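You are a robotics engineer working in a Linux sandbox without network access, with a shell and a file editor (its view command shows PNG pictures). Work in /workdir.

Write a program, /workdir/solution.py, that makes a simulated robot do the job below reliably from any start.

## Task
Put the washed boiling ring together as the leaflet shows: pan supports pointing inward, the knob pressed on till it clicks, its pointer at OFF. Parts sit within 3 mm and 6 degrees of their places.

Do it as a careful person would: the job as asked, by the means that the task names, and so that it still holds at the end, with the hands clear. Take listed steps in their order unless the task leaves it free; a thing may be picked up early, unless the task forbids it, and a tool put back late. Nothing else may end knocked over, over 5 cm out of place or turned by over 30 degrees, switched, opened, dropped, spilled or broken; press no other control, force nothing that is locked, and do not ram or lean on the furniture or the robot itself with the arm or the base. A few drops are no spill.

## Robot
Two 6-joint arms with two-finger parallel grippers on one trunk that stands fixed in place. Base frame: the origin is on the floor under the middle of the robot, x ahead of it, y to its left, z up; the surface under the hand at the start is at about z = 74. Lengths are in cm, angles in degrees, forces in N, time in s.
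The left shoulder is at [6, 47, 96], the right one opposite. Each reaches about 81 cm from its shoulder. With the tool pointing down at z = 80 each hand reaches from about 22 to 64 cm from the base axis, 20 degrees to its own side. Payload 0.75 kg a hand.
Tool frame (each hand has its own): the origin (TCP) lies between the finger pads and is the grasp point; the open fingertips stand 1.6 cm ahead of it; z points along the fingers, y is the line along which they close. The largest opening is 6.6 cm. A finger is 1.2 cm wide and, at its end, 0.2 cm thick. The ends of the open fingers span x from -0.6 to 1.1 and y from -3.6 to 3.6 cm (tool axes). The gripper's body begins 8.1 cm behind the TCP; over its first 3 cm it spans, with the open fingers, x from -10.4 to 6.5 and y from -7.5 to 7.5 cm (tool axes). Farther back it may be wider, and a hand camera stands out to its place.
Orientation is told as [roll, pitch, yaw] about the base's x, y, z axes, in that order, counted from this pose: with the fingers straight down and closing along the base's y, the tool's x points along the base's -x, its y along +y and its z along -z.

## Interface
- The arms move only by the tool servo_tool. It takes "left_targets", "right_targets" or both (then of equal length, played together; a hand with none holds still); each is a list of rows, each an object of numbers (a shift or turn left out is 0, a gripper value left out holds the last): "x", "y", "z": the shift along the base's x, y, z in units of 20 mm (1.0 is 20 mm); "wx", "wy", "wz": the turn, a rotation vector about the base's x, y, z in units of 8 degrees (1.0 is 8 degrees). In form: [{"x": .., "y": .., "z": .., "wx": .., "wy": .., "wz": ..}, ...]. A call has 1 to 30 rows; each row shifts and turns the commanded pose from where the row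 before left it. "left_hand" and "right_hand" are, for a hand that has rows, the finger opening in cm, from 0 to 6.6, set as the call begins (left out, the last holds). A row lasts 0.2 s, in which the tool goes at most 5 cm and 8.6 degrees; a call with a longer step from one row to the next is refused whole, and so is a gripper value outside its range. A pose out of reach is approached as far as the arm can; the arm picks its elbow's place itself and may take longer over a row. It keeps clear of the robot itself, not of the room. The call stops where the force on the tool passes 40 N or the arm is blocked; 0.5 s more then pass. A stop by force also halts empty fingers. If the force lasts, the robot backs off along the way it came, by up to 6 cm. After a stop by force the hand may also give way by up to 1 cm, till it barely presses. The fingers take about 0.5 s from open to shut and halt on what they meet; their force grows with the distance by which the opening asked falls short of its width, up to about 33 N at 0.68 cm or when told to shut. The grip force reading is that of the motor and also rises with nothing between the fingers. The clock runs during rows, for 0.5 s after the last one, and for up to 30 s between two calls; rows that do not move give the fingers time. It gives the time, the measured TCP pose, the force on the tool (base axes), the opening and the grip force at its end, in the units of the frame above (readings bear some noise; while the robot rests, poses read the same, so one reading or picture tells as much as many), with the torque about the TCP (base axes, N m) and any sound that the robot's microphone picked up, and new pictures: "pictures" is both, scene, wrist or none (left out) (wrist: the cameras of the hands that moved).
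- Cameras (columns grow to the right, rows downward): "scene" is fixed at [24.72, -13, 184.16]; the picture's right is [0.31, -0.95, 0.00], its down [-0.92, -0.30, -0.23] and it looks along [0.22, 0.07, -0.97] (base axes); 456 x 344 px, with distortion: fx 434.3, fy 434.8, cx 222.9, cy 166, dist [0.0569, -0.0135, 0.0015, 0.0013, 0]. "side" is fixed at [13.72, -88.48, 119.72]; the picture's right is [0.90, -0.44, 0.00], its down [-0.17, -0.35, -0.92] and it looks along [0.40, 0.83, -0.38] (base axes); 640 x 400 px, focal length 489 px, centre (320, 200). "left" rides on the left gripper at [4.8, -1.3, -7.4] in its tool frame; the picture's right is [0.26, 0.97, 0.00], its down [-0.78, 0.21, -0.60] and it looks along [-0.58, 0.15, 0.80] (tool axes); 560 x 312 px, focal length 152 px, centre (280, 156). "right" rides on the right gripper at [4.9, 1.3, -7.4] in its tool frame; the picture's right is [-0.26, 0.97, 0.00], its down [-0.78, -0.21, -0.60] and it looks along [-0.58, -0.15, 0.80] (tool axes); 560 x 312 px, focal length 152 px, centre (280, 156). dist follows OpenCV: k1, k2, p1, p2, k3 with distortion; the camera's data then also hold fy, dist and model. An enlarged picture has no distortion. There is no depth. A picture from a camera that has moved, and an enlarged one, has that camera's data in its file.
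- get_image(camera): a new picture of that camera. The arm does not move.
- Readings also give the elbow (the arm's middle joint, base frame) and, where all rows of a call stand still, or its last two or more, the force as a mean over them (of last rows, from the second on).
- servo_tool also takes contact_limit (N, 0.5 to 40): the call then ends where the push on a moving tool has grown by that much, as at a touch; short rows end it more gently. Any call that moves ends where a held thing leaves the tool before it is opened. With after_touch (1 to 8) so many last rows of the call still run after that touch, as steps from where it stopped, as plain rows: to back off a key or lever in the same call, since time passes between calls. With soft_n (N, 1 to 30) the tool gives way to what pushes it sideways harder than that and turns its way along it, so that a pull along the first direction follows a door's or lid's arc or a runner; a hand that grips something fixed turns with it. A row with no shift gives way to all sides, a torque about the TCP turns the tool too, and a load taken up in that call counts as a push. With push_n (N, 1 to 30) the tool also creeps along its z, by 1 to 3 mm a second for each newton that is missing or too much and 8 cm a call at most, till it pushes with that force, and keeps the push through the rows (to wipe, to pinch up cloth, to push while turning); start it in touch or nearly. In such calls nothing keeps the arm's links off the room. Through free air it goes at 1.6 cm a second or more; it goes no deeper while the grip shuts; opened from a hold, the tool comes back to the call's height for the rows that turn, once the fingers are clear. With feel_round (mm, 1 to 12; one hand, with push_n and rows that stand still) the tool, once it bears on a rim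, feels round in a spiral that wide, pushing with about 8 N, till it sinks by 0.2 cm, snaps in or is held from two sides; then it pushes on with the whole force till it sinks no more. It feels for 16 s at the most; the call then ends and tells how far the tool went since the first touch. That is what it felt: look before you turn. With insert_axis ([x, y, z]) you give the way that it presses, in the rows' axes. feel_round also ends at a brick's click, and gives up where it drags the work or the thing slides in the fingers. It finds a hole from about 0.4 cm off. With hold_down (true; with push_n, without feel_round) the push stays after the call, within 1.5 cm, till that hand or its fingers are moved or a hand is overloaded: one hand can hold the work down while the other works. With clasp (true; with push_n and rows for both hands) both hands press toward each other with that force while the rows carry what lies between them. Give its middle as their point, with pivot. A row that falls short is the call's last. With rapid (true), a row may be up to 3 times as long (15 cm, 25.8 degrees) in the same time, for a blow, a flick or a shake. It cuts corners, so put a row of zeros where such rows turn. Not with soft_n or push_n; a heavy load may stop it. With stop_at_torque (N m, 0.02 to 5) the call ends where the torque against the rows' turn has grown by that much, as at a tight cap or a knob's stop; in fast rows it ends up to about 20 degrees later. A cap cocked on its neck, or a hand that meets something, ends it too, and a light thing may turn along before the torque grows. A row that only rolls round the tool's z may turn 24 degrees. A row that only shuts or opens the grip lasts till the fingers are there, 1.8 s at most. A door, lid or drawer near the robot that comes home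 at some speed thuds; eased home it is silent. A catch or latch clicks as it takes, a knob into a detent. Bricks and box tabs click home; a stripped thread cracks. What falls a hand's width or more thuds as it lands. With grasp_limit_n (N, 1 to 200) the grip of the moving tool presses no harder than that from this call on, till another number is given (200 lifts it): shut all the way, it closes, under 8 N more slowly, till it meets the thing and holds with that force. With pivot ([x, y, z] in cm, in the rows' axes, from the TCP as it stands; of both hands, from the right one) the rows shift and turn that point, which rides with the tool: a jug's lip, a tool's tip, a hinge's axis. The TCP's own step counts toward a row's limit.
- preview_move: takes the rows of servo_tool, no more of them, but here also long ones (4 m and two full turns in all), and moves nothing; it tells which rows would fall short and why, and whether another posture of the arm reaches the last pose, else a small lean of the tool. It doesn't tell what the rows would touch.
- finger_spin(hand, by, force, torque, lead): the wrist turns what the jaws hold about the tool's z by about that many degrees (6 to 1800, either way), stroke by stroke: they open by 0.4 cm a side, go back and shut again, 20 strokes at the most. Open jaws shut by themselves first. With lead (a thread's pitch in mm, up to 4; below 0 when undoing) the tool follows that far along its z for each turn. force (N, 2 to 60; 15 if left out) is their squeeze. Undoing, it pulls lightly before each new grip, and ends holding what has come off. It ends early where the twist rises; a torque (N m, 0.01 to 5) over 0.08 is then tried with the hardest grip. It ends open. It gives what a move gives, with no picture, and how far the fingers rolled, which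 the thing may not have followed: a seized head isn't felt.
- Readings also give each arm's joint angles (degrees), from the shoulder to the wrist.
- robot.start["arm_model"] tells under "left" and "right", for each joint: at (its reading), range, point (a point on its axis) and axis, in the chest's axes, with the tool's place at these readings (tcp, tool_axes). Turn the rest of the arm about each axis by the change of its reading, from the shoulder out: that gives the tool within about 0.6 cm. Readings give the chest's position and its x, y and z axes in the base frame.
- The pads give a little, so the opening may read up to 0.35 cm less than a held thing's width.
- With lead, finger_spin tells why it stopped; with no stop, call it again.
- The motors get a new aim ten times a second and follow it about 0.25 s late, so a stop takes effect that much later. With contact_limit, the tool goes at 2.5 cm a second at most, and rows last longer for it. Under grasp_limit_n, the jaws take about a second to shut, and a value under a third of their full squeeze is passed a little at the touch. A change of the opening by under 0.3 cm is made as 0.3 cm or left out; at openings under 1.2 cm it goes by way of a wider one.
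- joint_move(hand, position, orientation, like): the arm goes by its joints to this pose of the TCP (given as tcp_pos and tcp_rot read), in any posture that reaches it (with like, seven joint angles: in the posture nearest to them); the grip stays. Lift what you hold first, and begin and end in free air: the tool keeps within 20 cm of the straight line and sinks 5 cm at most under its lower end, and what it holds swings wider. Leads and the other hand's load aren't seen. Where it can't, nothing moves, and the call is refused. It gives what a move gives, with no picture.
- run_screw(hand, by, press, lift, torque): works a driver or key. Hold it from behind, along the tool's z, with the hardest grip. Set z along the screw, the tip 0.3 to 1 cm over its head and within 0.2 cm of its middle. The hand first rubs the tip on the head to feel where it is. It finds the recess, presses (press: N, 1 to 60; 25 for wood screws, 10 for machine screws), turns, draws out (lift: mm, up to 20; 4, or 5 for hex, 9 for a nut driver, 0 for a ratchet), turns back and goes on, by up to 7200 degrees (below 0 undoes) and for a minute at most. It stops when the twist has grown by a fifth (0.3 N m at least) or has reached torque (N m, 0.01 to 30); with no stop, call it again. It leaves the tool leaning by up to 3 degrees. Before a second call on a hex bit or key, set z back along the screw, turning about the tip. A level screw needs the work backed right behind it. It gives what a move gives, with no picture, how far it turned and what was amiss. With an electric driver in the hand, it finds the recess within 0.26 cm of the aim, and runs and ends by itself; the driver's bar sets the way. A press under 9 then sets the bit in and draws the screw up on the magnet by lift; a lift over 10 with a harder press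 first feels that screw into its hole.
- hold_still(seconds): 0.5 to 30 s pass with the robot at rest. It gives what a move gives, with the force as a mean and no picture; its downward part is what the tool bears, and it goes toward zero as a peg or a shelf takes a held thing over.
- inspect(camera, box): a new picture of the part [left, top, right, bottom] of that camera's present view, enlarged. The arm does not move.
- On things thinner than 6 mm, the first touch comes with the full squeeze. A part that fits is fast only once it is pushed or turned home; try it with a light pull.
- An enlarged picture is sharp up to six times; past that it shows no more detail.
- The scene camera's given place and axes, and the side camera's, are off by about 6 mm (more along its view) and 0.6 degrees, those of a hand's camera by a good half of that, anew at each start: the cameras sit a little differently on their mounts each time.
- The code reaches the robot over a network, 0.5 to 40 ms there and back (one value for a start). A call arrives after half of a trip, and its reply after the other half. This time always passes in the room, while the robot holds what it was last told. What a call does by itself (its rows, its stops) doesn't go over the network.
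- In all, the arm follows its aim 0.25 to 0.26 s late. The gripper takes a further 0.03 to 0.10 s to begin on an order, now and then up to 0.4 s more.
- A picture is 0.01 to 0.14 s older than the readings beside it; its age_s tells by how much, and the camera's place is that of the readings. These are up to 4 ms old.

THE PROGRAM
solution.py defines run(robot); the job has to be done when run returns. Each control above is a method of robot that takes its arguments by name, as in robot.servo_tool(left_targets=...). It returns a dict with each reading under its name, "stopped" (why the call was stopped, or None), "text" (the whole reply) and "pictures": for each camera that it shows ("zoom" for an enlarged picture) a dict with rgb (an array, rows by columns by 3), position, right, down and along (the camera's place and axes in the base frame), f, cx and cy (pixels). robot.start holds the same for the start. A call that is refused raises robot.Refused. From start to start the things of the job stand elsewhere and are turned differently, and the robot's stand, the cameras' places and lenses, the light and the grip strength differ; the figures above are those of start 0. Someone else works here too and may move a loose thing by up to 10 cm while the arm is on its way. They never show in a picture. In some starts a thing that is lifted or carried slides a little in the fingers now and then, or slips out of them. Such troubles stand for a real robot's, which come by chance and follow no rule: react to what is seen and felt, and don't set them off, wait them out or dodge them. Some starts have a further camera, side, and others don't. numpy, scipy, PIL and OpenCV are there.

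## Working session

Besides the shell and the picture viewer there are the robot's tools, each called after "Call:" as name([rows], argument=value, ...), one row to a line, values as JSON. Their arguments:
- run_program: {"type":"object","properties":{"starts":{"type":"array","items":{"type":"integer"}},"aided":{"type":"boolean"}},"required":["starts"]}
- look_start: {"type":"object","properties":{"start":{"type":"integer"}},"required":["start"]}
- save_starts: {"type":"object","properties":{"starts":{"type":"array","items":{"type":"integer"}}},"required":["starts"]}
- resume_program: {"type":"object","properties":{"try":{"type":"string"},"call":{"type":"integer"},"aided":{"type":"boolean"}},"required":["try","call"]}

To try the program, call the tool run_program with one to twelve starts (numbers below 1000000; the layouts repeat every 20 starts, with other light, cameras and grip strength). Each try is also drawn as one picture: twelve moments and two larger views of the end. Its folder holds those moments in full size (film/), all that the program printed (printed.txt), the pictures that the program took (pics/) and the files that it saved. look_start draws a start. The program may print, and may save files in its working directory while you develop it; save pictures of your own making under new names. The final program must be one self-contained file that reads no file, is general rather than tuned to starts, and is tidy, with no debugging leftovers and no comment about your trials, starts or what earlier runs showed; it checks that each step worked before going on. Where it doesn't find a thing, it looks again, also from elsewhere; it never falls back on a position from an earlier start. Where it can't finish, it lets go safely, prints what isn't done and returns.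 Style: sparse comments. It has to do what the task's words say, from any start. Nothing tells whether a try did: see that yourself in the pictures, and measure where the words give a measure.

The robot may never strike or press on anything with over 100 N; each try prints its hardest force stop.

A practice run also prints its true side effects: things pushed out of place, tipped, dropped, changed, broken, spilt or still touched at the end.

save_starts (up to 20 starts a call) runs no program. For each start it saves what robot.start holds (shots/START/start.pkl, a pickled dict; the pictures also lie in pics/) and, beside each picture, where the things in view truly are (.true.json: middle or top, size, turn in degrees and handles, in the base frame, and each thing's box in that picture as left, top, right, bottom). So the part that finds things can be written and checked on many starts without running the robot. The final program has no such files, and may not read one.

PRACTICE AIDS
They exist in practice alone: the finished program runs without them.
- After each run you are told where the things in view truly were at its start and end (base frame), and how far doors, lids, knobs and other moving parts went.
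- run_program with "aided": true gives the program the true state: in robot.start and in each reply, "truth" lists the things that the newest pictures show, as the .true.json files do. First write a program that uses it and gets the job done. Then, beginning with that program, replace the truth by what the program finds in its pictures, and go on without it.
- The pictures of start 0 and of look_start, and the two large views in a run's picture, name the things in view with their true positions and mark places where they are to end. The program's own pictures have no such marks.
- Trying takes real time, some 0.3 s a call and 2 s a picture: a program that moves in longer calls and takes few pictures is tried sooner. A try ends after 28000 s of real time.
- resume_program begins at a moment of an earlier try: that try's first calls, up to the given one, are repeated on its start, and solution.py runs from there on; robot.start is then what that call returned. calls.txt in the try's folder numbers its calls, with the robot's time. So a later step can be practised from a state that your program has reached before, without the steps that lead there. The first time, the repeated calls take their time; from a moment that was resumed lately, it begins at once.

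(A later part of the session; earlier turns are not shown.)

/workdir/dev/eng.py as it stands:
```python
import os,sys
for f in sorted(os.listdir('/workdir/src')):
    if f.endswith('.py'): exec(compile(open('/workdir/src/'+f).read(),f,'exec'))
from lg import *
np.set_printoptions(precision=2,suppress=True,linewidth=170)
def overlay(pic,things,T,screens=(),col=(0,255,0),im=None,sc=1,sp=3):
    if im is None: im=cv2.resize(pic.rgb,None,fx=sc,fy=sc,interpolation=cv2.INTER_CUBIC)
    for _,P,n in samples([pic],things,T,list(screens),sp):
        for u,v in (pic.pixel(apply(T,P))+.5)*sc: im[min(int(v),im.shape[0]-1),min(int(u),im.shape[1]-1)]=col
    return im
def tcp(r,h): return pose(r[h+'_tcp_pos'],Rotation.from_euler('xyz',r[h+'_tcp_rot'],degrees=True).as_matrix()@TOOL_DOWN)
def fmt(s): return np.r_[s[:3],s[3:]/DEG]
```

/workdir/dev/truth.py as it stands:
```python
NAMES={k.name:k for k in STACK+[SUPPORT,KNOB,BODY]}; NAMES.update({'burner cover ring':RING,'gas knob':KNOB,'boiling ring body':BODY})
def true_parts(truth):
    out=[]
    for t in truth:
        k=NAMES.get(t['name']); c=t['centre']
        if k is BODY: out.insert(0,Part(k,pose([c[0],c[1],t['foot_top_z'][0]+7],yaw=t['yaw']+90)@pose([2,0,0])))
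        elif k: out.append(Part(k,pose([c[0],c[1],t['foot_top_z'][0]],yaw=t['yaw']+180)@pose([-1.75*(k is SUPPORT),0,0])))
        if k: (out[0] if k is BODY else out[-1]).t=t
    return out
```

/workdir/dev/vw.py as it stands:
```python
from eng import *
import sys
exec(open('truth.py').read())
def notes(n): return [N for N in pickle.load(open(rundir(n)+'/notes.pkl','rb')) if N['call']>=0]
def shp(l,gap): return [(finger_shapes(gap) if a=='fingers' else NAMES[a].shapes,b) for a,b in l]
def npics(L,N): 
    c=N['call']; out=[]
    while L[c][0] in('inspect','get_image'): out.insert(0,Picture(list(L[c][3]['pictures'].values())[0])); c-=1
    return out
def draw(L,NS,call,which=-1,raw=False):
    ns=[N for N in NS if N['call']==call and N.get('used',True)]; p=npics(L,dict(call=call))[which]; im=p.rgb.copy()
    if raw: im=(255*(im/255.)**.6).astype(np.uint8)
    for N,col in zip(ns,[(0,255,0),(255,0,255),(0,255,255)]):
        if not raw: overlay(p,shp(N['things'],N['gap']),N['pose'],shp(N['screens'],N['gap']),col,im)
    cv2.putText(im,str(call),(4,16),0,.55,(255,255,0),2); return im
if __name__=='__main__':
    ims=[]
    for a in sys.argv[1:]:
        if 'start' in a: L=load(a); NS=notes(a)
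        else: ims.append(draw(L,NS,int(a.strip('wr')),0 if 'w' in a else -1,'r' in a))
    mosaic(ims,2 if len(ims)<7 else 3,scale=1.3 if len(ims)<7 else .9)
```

```bash
cd /workdir; grep -n -A8 '#594 t=\|#733 t=\|#633 t=' runs/037_start13/dbg.txt | cut -c1-200 | grep -v EXAMINE; cd dev; cat c2.py | head -20; python vw.py 037_start13 598w 602w 637w 641w 740w 767w
```

```text
186:TAKE pan support right lean -7 w 0.8 cost 2.1 RELAY at [35.28 -32.54 74.17] tilt 0.1 yaw 97.3 #594 t=992
187-   part #598 m=0.88 n=229 q=0.69/0.69 d[0.3 0.1 -0.0 -0.0 -0.2 -0.1] [-14.51 -35.21 -7.03] tilt 0.3 yaw 100.1  TRUE c[-14.45 -33.70 -2.90] err[-0.36 0.19 0.03] tilt 0 yaw 101
188-   see_part FAILED #602 m=0.48 n=151 q=0.13/0.33 WIDE d[0.1 2.2 0.1 1.6 4.2 3.0]  TRUE c[-10.41 -34.39 -6.30] err[-4.40 0.88 3.43] tilt 95 yaw 91
189-Looking again: the pan support is not where it was.
190-  anyhow #614 pan support 1.38 [39 -32 75] 95; 1.37 [39 -32 76] 86; 1.37 [39 -32 76] 103; 1.36 [29 -31 75] 93
191-   see_body FAILED #618 m=0.22 n=8 q=0.19 d[-0.0 -0.1 -0.1 -0.1 0.1 -0.1] 
192-   see_body FAILED #623 m=0.00 n=0 q=0.00 d[0.0 0.0 0.0 0.0 0.0 0.0] 
194-   body #628 m=0.82 n=226 q=0.59 d[-0.1 -0.1 0.1 0.2 0.0 -0.0]
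--
197:SURVEY #633 t=1080 knob [46.3 -19.8 75.3]; support [56.6 -33.0 78.3]; support [49.6 -31.8 78.3]; support [38.9 -31.4 74.9] tilt 95; support [29.4 -30.7 74.8] tilt 92
198:TAKE pan support right lean -39 w 4.4 cost 2.3 at [49.02 -33.46 74.16] tilt 0.4 yaw 71.0 #633 t=1080
199-   part #637 m=0.91 n=44 q=0.67/0.67 d[0.1 0.3 0.2 -0.3 -0.1 -0.5] [-0.88 -35.52 -6.88] tilt 0.7 yaw 73.5  TRUE c[-0.03 -33.84 -2.90] err[-0.40 -0.00 0.18] tilt 0 yaw 74
200-   see_part FAILED #641 m=0.39 n=301 q=0.24/0.31 WIDE d[0.8 -0.2 0.7 5.7 3.4 -30.2]  TRUE c[0.32 -32.72 -2.80] err[-0.74 -1.12 0.08] tilt 16 yaw 76
201-Looking again: the pan support is not where it was.
202-  anyhow #655 pan support 1.36 [47 -28 76] 95; 1.36 [47 -28 75] 94; 1.35 [47 -28 76] 97; 1.30 [45 -28 81] 116
203-   see_body FAILED #660 m=0.50 n=1 q=0.44 d[0.0 0.1 0.2 0.1 -0.1 0.0] 
204-   body #665 m=0.85 n=395 q=0.59 d[0.1 0.2 0.4 0.4 0.1 -0.2]
206-SURVEY #665 t=1181 knob [46.3 -19.8 75.3]; support [56.6 -33.0 78.3]; support [38.9 -31.4 74.9] tilt 95; support [29.4 -30.7 74.8] tilt 92; support [46.8 -27.9 74.9] tilt 96
--
226:TAKE pan support right lean -39 w 4.4 cost 2.1 at [51.66 -20.12 74.17] tilt 0.0 yaw 82.0 #733 t=1379
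227-   see_part FAILED #740 m=0.00 n=0 q=0.00/0.00 d[0.0 0.0 0.0 0.0 0.0 0.0]  TRUE c[1.69 -20.64 -2.90] err[-0.09 0.12 0.05] tilt 0 yaw 86
228-Looking again: the pan support is not where it was.
229-  anyhow #753 pan support 1.25 [52 -19 78] 1; 1.24 [52 -19 78] 0; 1.16 [53 -18 79] 100; 1.10 [38 -31 78] 100
230-   body #758 m=0.82 n=209 q=0.60 d[-0.1 -0.2 -0.1 -0.2 0.3 0.2]
231-   body #763 m=0.93 n=364 q=0.69 d[-0.1 -0.0 -0.0 -0.1 0.6 -0.1]
233-SURVEY #763 t=1479 knob [46.3 -19.8 75.3]; support [38.9 -31.4 74.9] tilt 95; support [29.4 -30.7 74.8] tilt 92; support [46.8 -27.9 74.9] tilt 96; support [52.0 -18.5 78.1]
234-TAKE pan support right lean -39 w 4.4 cost 3.1 at [51.78 -20.17 73.95] tilt 0.5 yaw 83.1 #763 t=1479
import sys
from eng import *
n,h,a,b=sys.argv[1],sys.argv[2],int(sys.argv[3]),int(sys.argv[4]); L=load(n)
last=None
for i in range(a,b+1):
    name,_,k,r=L[i]
    if name!='servo_tool' or h+'_targets' not in k: continue
    rows=k[h+'_targets']; s=np.sum([[x.get(c,0) for c in('x','y','z','wx','wy','wz')] for x in rows],0)*[2,2,2,8,8,8]
    q,m=joints(h,tcp(r,h))
    print(i,len(rows),s.round(2),'->',np.array(r[h+'_tcp_pos']),'q',(q/DEG).round(2),'margin %.2f'%m,np.round(r[h+'_force']),'REACH' if 'out of reach' in r['text'] else '')
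```

View /workdir/v/a.png

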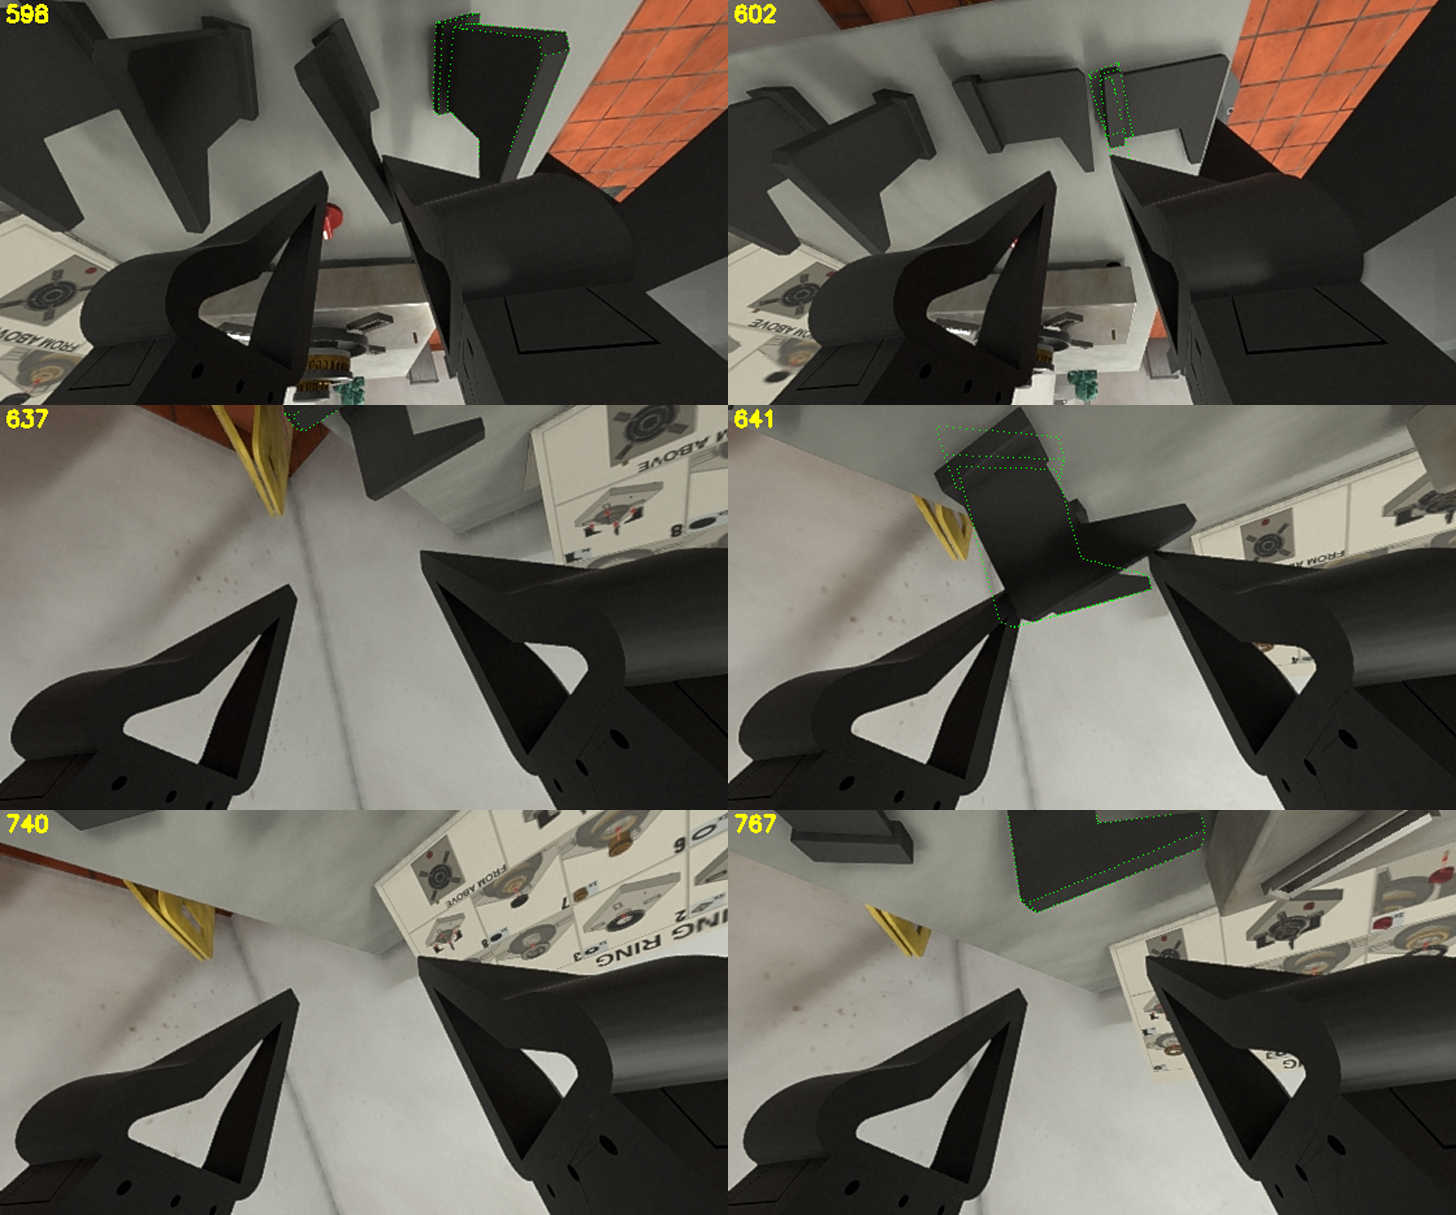

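```bash
cd /workdir/dev; python c2.py 037_start13 right 594 602; python c2.py 037_start13 right 634 640;  python c2.py 037_start13 right 764 770; python c2.py 037_start13 right 734 740
```

```text
595 28 [ 24.74  21.88 -24.37   9.37   2.82 110.39] -> [ 41.83 -29.62  82.55] q [ 23.39  22.04 107.55   6.4   50.92 -82.72] margin 20.17 [-6. -3.  1.] 
599 8 [-7.18 -2.76  1.11  1.1  -2.   -3.2 ] -> [ 35.09 -32.18  83.4 ] q [ 23.87   9.37 125.99   7.55  42.72 -80.76] margin 27.92 [ 6.  3. -3.] 
634 17 [ 20.29  -4.29   3.64  -5.49 -37.93  -2.32] -> [ 49.26 -33.89  90.96] q [ 34.84  14.74 118.27 -75.51  46.16 118.5 ] margin 24.56 [-6. -2.  1.] 
638 10 [-0.03  3.65 -9.95  0.54  6.06 11.58] -> [ 50.21 -29.65  83.12] q [ 35.6   26.14 118.14 -92.96  35.66 132.67] margin 22.49 [-2. -3. 19.] 
764 13 [  1.57  -2.13  -1.33  -9.93 -21.61  11.6 ] -> [ 51.82 -19.56  87.95] q [ 44.33  29.16  97.49 -64.27  43.52 100.72] margin 16.32 [ 7.  7. -2.] 
768 8 [-0.91  1.49 -8.78 -1.98  2.88  4.59] -> [ 51.   -17.84  80.53] q [ 45.69  38.04  98.19 -73.62  38.1  110.89] margin 14.89 [-0.  1.  2.] 
734 7 [-0.87 -1.03  6.32 -1.74 -0.85 -1.99] -> [ 50.21 -22.65  90.79] q [ 16.5   23.62  95.12  43.75  51.35 -90.73] margin 15.52 [ 8.  2. -2.] 
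735 30 [ -0.62  -1.59  -3.68 -25.05   7.51 -54.34] -> [ 49.36 -24.41  87.26] q [30.32 23.51 95.93 -9.66 45.54  9.24] margin 15.81 [ 9.  5. -1.] 
736 30 [  1.99   3.06   7.26  15.94 -40.15 -43.86] -> [ 51.7  -21.13  94.46] q [ 44.17  20.84 100.13 -66.58  46.46 113.37] margin 17.33 [ 7.  5. -2.] 
737 1 [0. 0. 0. 0. 0. 0.] -> [ 51.66 -21.03  94.52] q [ 44.35  20.85 100.1  -66.79  46.6  113.48] margin 17.32 [ 7.  6. -2.] 
```

```bash
cd /workdir; wc -l src/*; cat src/a_head.py src/b_shapes.py src/c_models.py
```

```text
   78 src/a_head.py
  114 src/b_shapes.py
  190 src/c_models.py
  182 src/d_fit.py
   42 src/e_kin.py
  200 src/f_arm.py
  308 src/g_plan.py
  147 src/h_scene.py
  475 src/i_job.py
 1736 total
"""Puts the boiling ring together: dish, head, large crown, cover ring, small crown, cap, supports, knob.

Edge models of the parts are fitted to the pictures. Poses are 4 x 4 matrices, lengths are in cm.
"""
import copy
from collections import namedtuple
from contextlib import suppress
from functools import cached_property

import cv2
import numpy as np
from scipy.ndimage import grey_closing, grey_dilation
from scipy.spatial import ConvexHull
from scipy.spatial.transform import Rotation

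DEG = np.pi / 180
UP = np.array([0., 0., 1.])
TOOL_DOWN = np.diag([-1., 1., -1.])
ALONE = np.eye(4)


def pose(at=(0, 0, 0), rot=None, yaw=0.):
    T = np.eye(4)
    T[:3, :3] = turn([0, 0, yaw * DEG]) if rot is None else rot
    T[:3, 3] = at
    return T


def turn(vector):
    return Rotation.from_rotvec(np.reshape(vector, (-1, 3))).as_matrix().reshape(np.shape(vector) + (3,))


def inv(T):
    return pose(-T[:3, :3].T @ T[:3, 3], T[:3, :3].T)


def apply(T, points):
    return np.asarray(points, float) @ T[:3, :3].T + T[:3, 3]


def nudge(step):
    return pose(step[:3], turn(step[3:]))


def change(A, B):
    """Shift and rotation vector that lead from A to B, in A's axes."""
    D = inv(A) @ B
    return np.r_[D[:3, 3], Rotation.from_matrix(D[:3, :3]).as_rotvec()]


def spread(shift, tilt, yaw=None):
    """Covariance of a pose from standard deviations in cm and degrees."""
    angles = np.r_[np.broadcast_to(tilt, 2), np.max(tilt) if yaw is None else yaw]
    return np.diag(np.r_[np.broadcast_to(shift, 3), angles * DEG] ** 2)


def carried(cov, T):
    """Covariance of X @ T from that of X."""
    R, t = T[:3, :3].T, T[:3, 3]
    A = np.block([[R, R @ np.cross(t, np.eye(3))], [np.zeros((3, 3)), R]])
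    return A @ cov @ A.T


def yaw_of(T):
    return np.arctan2(T[1, 0], T[0, 0]) / DEG


def tilt_of(T):
    return np.arccos(np.clip(T[2, 2], -1, 1)) / DEG


def wrap(angle):
    return (angle + 180) % 360 - 180


def norm(v):
    return np.linalg.norm(v, axis=-1)


# ---------------------------------------------------------------- shapes

def along_lines(lines, step):
    """Points and tangents along straight lines; step(point) is the spacing wanted there."""
    a, b = np.reshape(lines, (-1, 2, 3)).transpose(1, 0, 2)
    count = np.maximum(1, np.round(norm(b - a) / step((a + b) / 2))).astype(int)
    line = np.repeat(np.arange(len(a)), count)
    t = (np.arange(len(line)) - (np.cumsum(count) - count)[line] + .5) / count[line]
    return a[line] + t[:, None] * (b - a)[line], ((b - a) / norm(b - a)[:, None])[line]


class Lathe:
    """A solid of revolution from its closed (radius, height) outline; soft lists corners that show no edge."""

    def __init__(self, outline, at=(0, 0, 0), soft=()):
        self.outline, self.at, self.soft = np.array(outline, float), np.array(at, float), soft

    def edges(self, eye, step):
        e = eye - self.at
        found, lines = [], []
        for i, ((r, z), (r2, z2)) in enumerate(zip(self.outline, np.roll(self.outline, -1, 0))):
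            if r > 0 and i not in self.soft:
                n = max(8, int(2 * np.pi * r / step(self.at + z * UP)))
                a = (np.arange(n) + .37 * i) * 2 * np.pi / n
                found.append((np.c_[r * np.cos(a), r * np.sin(a), z + 0 * a] + self.at,
                              np.c_[-np.sin(a), np.cos(a), 0 * a]))
            if z2 - z > .25 and r > 0:
                c = (r + (r2 - r) / (z2 - z) * (e[2] - z)) / max(norm(e[:2]), 1e-6)
                for a in np.arctan2(e[1], e[0]) + np.array([1, -1]) * np.arccos(c) if abs(c) < .95 else ():
                    out = np.array([np.cos(a), np.sin(a), 0])
                    lines.append([self.at + r * out + z * UP, self.at + r2 * out + z2 * UP])
        return found + ([along_lines(lines, step)] if lines else [])

    def hides(self, points, rays):
        p = points - self.at
        hit = np.zeros(len(p), bool)
        for (r, z), (r2, z2) in zip(self.outline, np.roll(self.outline, -1, 0)):
            if abs(z2 - z) < 1e-3:
                t = (z - p[:, 2]) / (rays[:, 2] + 1e-12)
                radius = norm(p[:, :2] + t[:, None] * rays[:, :2])
                hit |= (t > .006) & (t < 1) & (radius > min(r, r2)) & (radius < max(r, r2))
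            elif r or r2:
                k = (r2 - r) / (z2 - z)
                m, n = r + k * (p[:, 2] - z), k * rays[:, 2]
                a = (rays[:, :2] ** 2).sum(1) - n * n + 1e-12
                b = (p[:, :2] * rays[:, :2]).sum(1) - m * n
                disc = b * b - a * ((p[:, :2] ** 2).sum(1) - m * m)
                for sign in (1, -1):
                    t = (-b + sign * np.sqrt(np.abs(disc))) / a
                    h = p[:, 2] + t * rays[:, 2]
                    hit |= (disc > 0) & (t > .006) & (t < 1) & (h > min(z, z2)) & (h < max(z, z2))
        return hit


class Block:
    """The convex hull of some points; lines, if given, are the only edges that it shows."""

    def __init__(self, points, lines=None):
        points = np.array(points, float)
        hull = ConvexHull(points)
        self.planes = np.unique(hull.equations.round(5), axis=0)
        if lines is None:
            lines = [points[np.delete(hull.simplices[i], k)] for i in range(len(hull.simplices)) for k in range(3)
                     if hull.neighbors[i, k] > i
                     and hull.equations[i, :3] @ hull.equations[hull.neighbors[i, k], :3] < .97]
        self.lines = lines

    def edges(self, eye, step):
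        return [along_lines(self.lines, step)] if len(self.lines) else []

    def hides(self, points, rays):
        room = -(points @ self.planes[:, :3].T + self.planes[:, 3]) - .01
        speed = rays @ self.planes[:, :3].T + 1e-12
        t = room / speed
        return np.where(speed < 0, t, 0).max(1).clip(0) < np.where(speed > 0, t, 1).min(1).clip(None, 1)


class Paint:
    """Closed outlines on a level face."""

    def __init__(self, outlines, z):
        self.lines = [[(*a, z), (*b, z)] for o in outlines for a, b in zip(o, np.roll(o, -1, 0))]

    def edges(self, eye, step):
        return [along_lines(self.lines, step)]

    def hides(self, points, rays):
        return np.zeros(len(points), bool)


def box(xs, ys, zs):
    return [(x, y, z) for x in xs for y in ys for z in zs]


def circle(x, y, r, n=12):
    return [(x + r * np.cos(a), y + r * np.sin(a)) for a in np.arange(n) * 2 * np.pi / n]


def edge_points(things, eye, step):
    """Edge samples of [(shapes, pose), ...], in the frame that these poses share."""
    found = [(apply(T, p), t @ T[:3, :3].T) for shapes, T in things for shape in shapes
             for p, t in shape.edges(apply(inv(T), eye), lambda q: step(apply(T, q)))]
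    return np.vstack([p for p, _ in found]), np.vstack([t for _, t in found])


def hidden(things, points, eye):
    hit = np.zeros(len(points), bool)
    for shapes, T in things:
        local, local_eye = apply(inv(T), points), apply(inv(T), eye)
        for shape in shapes:
            hit[~hit] = shape.hides(local[~hit], local_eye - local[~hit])
    return hit



# ---------------------------------------------------------------- the things
# The body's frame has its origin on the deck under the burner, x away from the knob, z up.
# A part's frame has its origin under its middle; x is where a nose or a pointer points.

TABLE = -7.
OPEN = 6.6
STEM = np.array([-15.8, 0, 0])
SOCKETS = [pose(yaw=a) @ pose([11.77, 0, 0], yaw=180) for a in (45, -45, 135, -135)]
TIPS = pose([.36, 0, 1.5])


def finger_shapes(gap):
    """The fingers in the frame of their tips."""
    shapes = []
    for side in (1, -1):
        def at(x, y, z):
            return x, side * (y + gap / 2), z
        a, b, c, d, e = at(.5, 0, 0), at(.5, .17, 0), at(-.5, 0, 0), at(1.43, 2.23, -4.6), at(-2.13, .46, -4.6)
        shapes.append(Block([a, b, c, d, e, at(1.43, .46, -4.6), at(-.5, .17, 0), at(-2.13, 2.23, -4.6)],
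                            [(a, b), (a, c), (b, d), (c, e)]))
        root = (1.4, -4.2), (2.3, -5.2), (2.4, -6.2), (1.7, -8), (-3.5, -8), (-3.3, -6), (-2, -4.2)
        shapes.append(Block([at(x, y, z) for x, z in root for y in (.45, 2.65)], []))
    return shapes


def hand_balls(gap):
    """Balls (x, y, z, radius) that cover the hand, in the frame of its tips."""
    finger = [(.4, .08, -.1, .1), (-.4, .08, -.1, .1), (.35, .4, -1.1, .35), (-.55, .4, -1.1, .35),
              (.45, .75, -2.5, .6), (-.85, .75, -2.5, .6), (.5, 1.3, -4.3, 1), (-1.1, 1.3, -4.3, 1),
              (1, 1.5, -6.1, 1.5), (-2, 1.5, -6.7, 1.6)]
    rail = [(x, y, -10.8, 1.8) for x in (.9, -1.9) for y in (-6.2, -3.1, 0, 3.1, 6.2)]
    cameras = [(4.8, 1.1, -9.6, 1.5), (4.8, -1.1, -9.6, 1.5), (-10.3, 0, -12.4, 3), (-7, 0, -14, 2.6)]
    return np.array([(x, s * (y + gap / 2), z, r) for x, y, z, r in finger for s in (1, -1)]
                    + rail + cameras + [(0, 0, -15.5, 4.3), (0, 0, -21.5, 4.8)])


def body_shapes():
    rim = [(-18.88, -12.96, -.18), (12.96, -12.96, -.18), (12.96, 12.96, -.18), (-18.88, 12.96, -.18)]
    strokes = [[(STEM[0] + a, y + b) for a, b in ((-.37, -.055), (-.37, .055), (.37, .055), (.37, -.055))]
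               for y in (3.93, 3.245, -2.58, -3.095, -3.395, -4.605, -5.12)]
    shapes = [Block(box((-18.88, 12.96), (-12.96, 12.96), (-6, -.18)), list(zip(rim, rim[1:] + rim[:1]))),
              Lathe([(3.2, 0), (3.2, 1.63), (2.92, 1.98), (2.22, 1.98), (2.14, 1.8), (2.14, 0)], soft=(0, 5)),
              Lathe([(0, 0), (.29, 0), (.29, 1.25), (.2, 1.47), (0, 1.47)], STEM),
              Paint(strokes + [circle(STEM[0], 2.3, .235), circle(STEM[0], 4.53, .38),
                               circle(STEM[0], 4.53, .28), circle(0, 0, .355)], 0)]
    for socket in SOCKETS:
        for yaw, d, w in ((0, 2.58, 1.08), (180, 2.58, 1.08), (90, 1.08, 2.58), (270, 1.08, 2.58)):
            lines = apply(socket @ pose(yaw=yaw), [[(d + t, -w - t, z), (d + t, w + t, z)] for t, z in
                                                   ((0, -.04), (0, .53), (.2, .85), (.41, .85), (.41, -.04))])
            shapes.append(Block(lines.reshape(-1, 3), lines))
    return shapes


def support_shapes():
    outline = [(-2.2, 1.12), (-2.2, 7.89), (-1.8, 8.3), (6, 8.3), (6, 7.44), (2.18, 5.83), (2.18, 1.12)]
    upright, nose = outline[:3] + [(2.18, 8.3), outline[6]], [(2.1, 8.3), *outline[3:6], (2.1, 5.83)]
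    faces = -.39, .39
    lines = [[(x, y, z), (x2, y, z2)] for (x, z), (x2, z2) in zip(outline, outline[1:] + outline[:1])
             for y in faces] + [[(x, y, z) for y in faces] for x, z in outline]
    return [Block(box((-2.5, 2.5), (-1.01, 1.01), (-.03, 1.12))),
            Block([(x, y, z) for x, z in upright for y in faces], lines),
            Block([(x, y, z) for x, z in nose for y in faces], [])]


def lump(z0, z1, radius=0., half=(0, 0), at=np.eye(4)):
    """Room that a thing takes up: an upright prism with a rounded rectangle as its plan."""
    return at @ pose([0, 0, (z0 + z1) / 2]), np.array([*half, (z1 - z0) / 2]), radius


class Grip:
    """Where the fingertips are on a part, how wide it is there, and how far they open for it."""

    def __init__(self, tips, width, gap, cost=0.):
        self.tips, self.width, self.gap, self.cost = tips, width, gap, cost


def grips(at, depth, width, spare, yaws=(0, 180), leans=range(-56, 36, 7), cost=0., roll=0):
    """Fingers closing across a point of a part, leaning about their closing line."""
    return [Grip(pose(at, Rotation.from_euler('XZY', [roll, yaw, lean], degrees=True).as_matrix() @ TOOL_DOWN)
                 @ pose([0, 0, depth]), width, min(width + spare, OPEN), cost) for yaw in yaws for lean in leans]


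def wall_grips(inner, outer, low, spare):
    """Across the wall of a ring, the fingers' lowest corner at the height low."""
    return [grip for lean in range(-49, 36, 7) for grip in
            grips((0, (inner + outer) / 2, low + .3 * np.cos(lean * DEG) + .5 * abs(np.sin(lean * DEG))), .3,
                  outer - inner, spare, leans=[lean], cost=(lean / 40) ** 2)]


def support_grips():
    """By the faces; by the edges, below the nose; and for a support on its side, across the nose."""
    faces = grips((.5, 0, 6.8), 1, .8, 2.2) + grips((-1, 0, 7.3), .6, .8, 2.2, leans=(-56, -49, -42), cost=1.5)
    for grip in faces:
        # From over the nose the hand's camera can't see the foot.
        grip.cost += 1.2 * np.exp(-((apply(grip.tips, (4.4, 0, -8.9))[0] - 2.5) / 4.5) ** 2)
    return (faces + grips((0, 0, 2.2), .25, 4.4, 2, (90, 270), (-39, 33))
            + grips((0, 0, 2.7), .6, 4.4, 2, (90, 270), (-45, -51, -57), -.6)
            + grips((0, 0, 4.3), .25, 4.4, 2, (90, 270), (-135, -120, -95, -72, -65, -58, 40, 47, 65, 90, 115), .3)
            + grips((3.6, 0, 7.4), .05, 1.8, 2, (11, 191), (-45, -30, 0, 30), 1.5, 90)
            + grips((3.6, 0, 7.4), .05, 1.8, 2, (-11, 169), (-45, -30, 0, 30), 1.5, -90))


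def steep_grips(at, depth, width, yaws=(0,)):
    """From the side or from below, for a part that has toppled."""
    return grips(at, depth, width, 1.8, yaws, [s * a for a in (70, 85, 100, 112, 120, 128, 136) for s in (1, -1)], .5)


class Kind:
    """core: points that show its colour; seat: height of its place; entry: height at which it meets its guide;
    weight: in N; ledge: whether a fingertip comes down on the guide; steep: further grips for when it has toppled;
    ups: what may point up when it is let go on its way back from there."""

    def __init__(self, name, shapes, lumps, grips=(), core=(), colour=None, seat=0., entry=0., weight=0.,
                 ledge=False, is_round=True, steep=(), ups=None, least_score=1.12):
        self.name, self.shapes, self.lumps, self.grips, self.colour = name, shapes, lumps, grips, colour
        self.seat, self.entry, self.weight, self.ledge, self.is_round = seat, entry, weight, ledge, is_round
        self.steep, self.least_score = list(steep), least_score
        self.core = np.array([(x, y, core[1]) for x, y in circle(0, 0, core[0])] if is_round else core)
        self.clouds = [apply(T, [(x + u, y + v, z) for x, y, z in box(*np.outer(half, (-1, 0, 1)))
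                                 for u, v in circle(0, 0, radius, 12)]) for T, half, radius in lumps]
        self.points = np.unique(np.vstack(self.clouds).round(3), axis=0)
        self.balls = np.pad(self.points, ((0, 0), (0, 1)))
        self.middle = (self.points.min(0) + self.points.max(0)) / 2
        self.radius = norm(self.points - self.middle).max()
        ups = ups or [(x, y, 1) for a in (20, 35, 50, 60, 68, 76) for x, y in
                      circle(0, 0, np.tan(a * DEG), 1 if is_round else 12)]
        self.rests = [self.resting(pose(rot=Rotation.align_vectors([UP], [up])[0].as_matrix())) for up in (UP, *ups)]

    def resting(self, T):
        """The pose, shifted so that the part stands on the plane z = 0 with its middle over the origin."""
        return pose(-np.r_[apply(T, self.middle)[:2], apply(T, self.points)[:, 2].min()]) @ T

    def tumbles(self):
        """Poses with the middle at the origin that cover all ways of lying."""
        count = np.arange(60 if self is RING else 120)
        angles = np.c_[count * 137.5, np.arccos(1 - count / 59.5) / DEG]
        return [pose(rot=Rotation.from_euler('ZYZ', [*pair, yaw], degrees=True).as_matrix()) @ pose(-self.middle)
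                for pair in angles for yaw in range(0, 360, 360 if self.is_round else 24)]

    def let_go(self, held):
        """The height down to which the hand can bring the part."""
        return self.entry + .05 - apply(inv(held), box((-.5, .5), (0,), (0,)))[:, 2].min() if self.ledge else self.seat

    def doubt(self, T, cov):
        """Covariance of the pose T from one in level axes; a round part's turn about its own axis is left out."""
        keep = np.r_[np.ones(5), .001 if self.is_round else 1]
        return carried(cov, pose(rot=T[:3, :3])) * np.outer(keep, keep)


BODY = Kind('body', body_shapes(),
            [lump(TABLE, 0, half=(16, 13), at=pose([-3, 0, 0])), lump(0, 2, 3.2), lump(0, 1.5, .3, at=pose(STEM))]
            + [lump(0, .85, half=(3, 1.5), at=socket) for socket in SOCKETS], core=[STEM], is_round=False)
DISH = Kind('drip dish',
            [Lathe([(3.3, 0), (4.5, 0), (8.2, .7), (8.2, 1.8), (7.9, 1.8), (7.9, .9), (4.5, .25), (3.3, .25)],
                   soft=(0, 1, 6))],
            [lump(0, 1.8, 8.2)], wall_grips(7.9, 8.2, 1, 1.8), (6, .5), 'dark', 0, 2, 1.4, least_score=.97)
HEAD = Kind('burner head',
            [Lathe([(0, 0), (2.05, 0), (2.05, 1.8), (5.2, 1.8), (5.2, 2.4), (3.3, 2.4), (3.3, 3.2), (3.13, 3.4),
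                    (2.9, 3.4), (2.9, 2.4), (1.3, 2.4), (1.3, 4.8), (1.13, 5), (.79, 5), (0, 5)], soft=(2, 9))],
            [lump(0, 3.4, 5.2), lump(3.4, 5, 1.3)], grips((0, 0, 4), .7, 2.6, 1.8, (0,)), (4, 2), 'grey', .4, 2, 1.5,
            steep=steep_grips((0, 0, .7), .5, 4.1))
LARGE = Kind('large flame crown',
             [Lathe([(3.4, 0), (5.2, 0), (5.2, .7), (5.12, 1.6), (3.75, 1.6), (3.75, 2.05), (3.61, 2.2), (3.4, 2.2)])],
             [lump(0, 2.2, 5.2)], wall_grips(3.4, 5.2, .75, 1.5), (4.3, 1.2), 'brass', 2.8, 3.8, 3, ledge=True,
             steep=steep_grips((0, 4.3, .7), .3, 1.8, (0, 180)))
RING = Kind('cover ring', [Lathe([(3.82, 0), (5.5, 0), (5.5, .77), (3.82, .85)])],
            [lump(0, .9, 5.5)], wall_grips(3.82, 5.5, .25, 1.6), (4.65, .5), 'dark', 4.42, 5, 2.1, ledge=True)
SMALL = Kind('small flame crown',
             [Lathe([(1.37, 0), (2.1, 0), (2.1, 2.4), (2.3, 2.5), (2.3, 2.9), (2.3, 3.4), (1.37, 3.4)], soft=(2, 4))],
             [lump(0, 3.4, 2.3)], grips((0, 0, 3), .45, 4.6, 1.6, (0,)), (1.75, 2.8), 'brass', 2.8, 5.4, .6,
             steep=steep_grips((0, 0, 1.1), .45, 4.35))
CAP = Kind('burner cap',
           [Lathe([(0, 0), (1.25, 0), (1.25, .72), (2.5, .72), (2.5, 1.48), (1.9, 1.63), (0, 1.7)], soft=(2, 5))],
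           [lump(0, 1.7, 2.5)], grips((0, 0, 1), .55, 5, 1.6, (0,)), (1.5, 1.1), 'dark', 5.5, 6.2, .5,
           steep=steep_grips((0, 0, .85), .3, 5))
SUPPORT = Kind('pan support', support_shapes(),
               [lump(0, 1.1, half=(2.5, 1)), lump(1.1, 8.3, half=(2.2, .4)),
                lump(6.4, 8.3, half=(1.9, .4), at=pose([4.1, 0, 0]))], support_grips(),
               box((-1.3, 1.3), (0,), (.6, 3, 5.5, 7.5)) + [(3, 0, 7.4), (5, 0, 7.8)], 'dark', 0, .85, 2.9,
               is_round=False, ups=[(0, 12, -1), (0, -12, -1)])
KNOB = Kind('knob',
            [Lathe([(0, 0), (1.9, 0), (1.9, .7), (0, .7)]), Block(box((-1.81, 1.81), (-.63, .63), (.7, 2.1))),
             Paint([[(.3, -.17), (.3, .17), (1.64, .17), (1.64, -.17)]], 2.19)],
            [lump(0, 2.2, 1.9)],
            grips((0, 0, 1.5), .45, 1.3, 1.8) + grips((0, 0, 1.5), .45, 3.6, 1.8, (90, 270), cost=.5),
            [(0, 1.3, .5), (0, -1.3, .5), (-1.2, 0, 1.5), (-.5, 0, 1.5)], 'red', .1, 1.5, .2, is_round=False,
            steep=steep_grips((0, 0, .35), .35, 3.8, range(0, 360, 30)))
STACK = [DISH, HEAD, LARGE, RING, SMALL, CAP]
```

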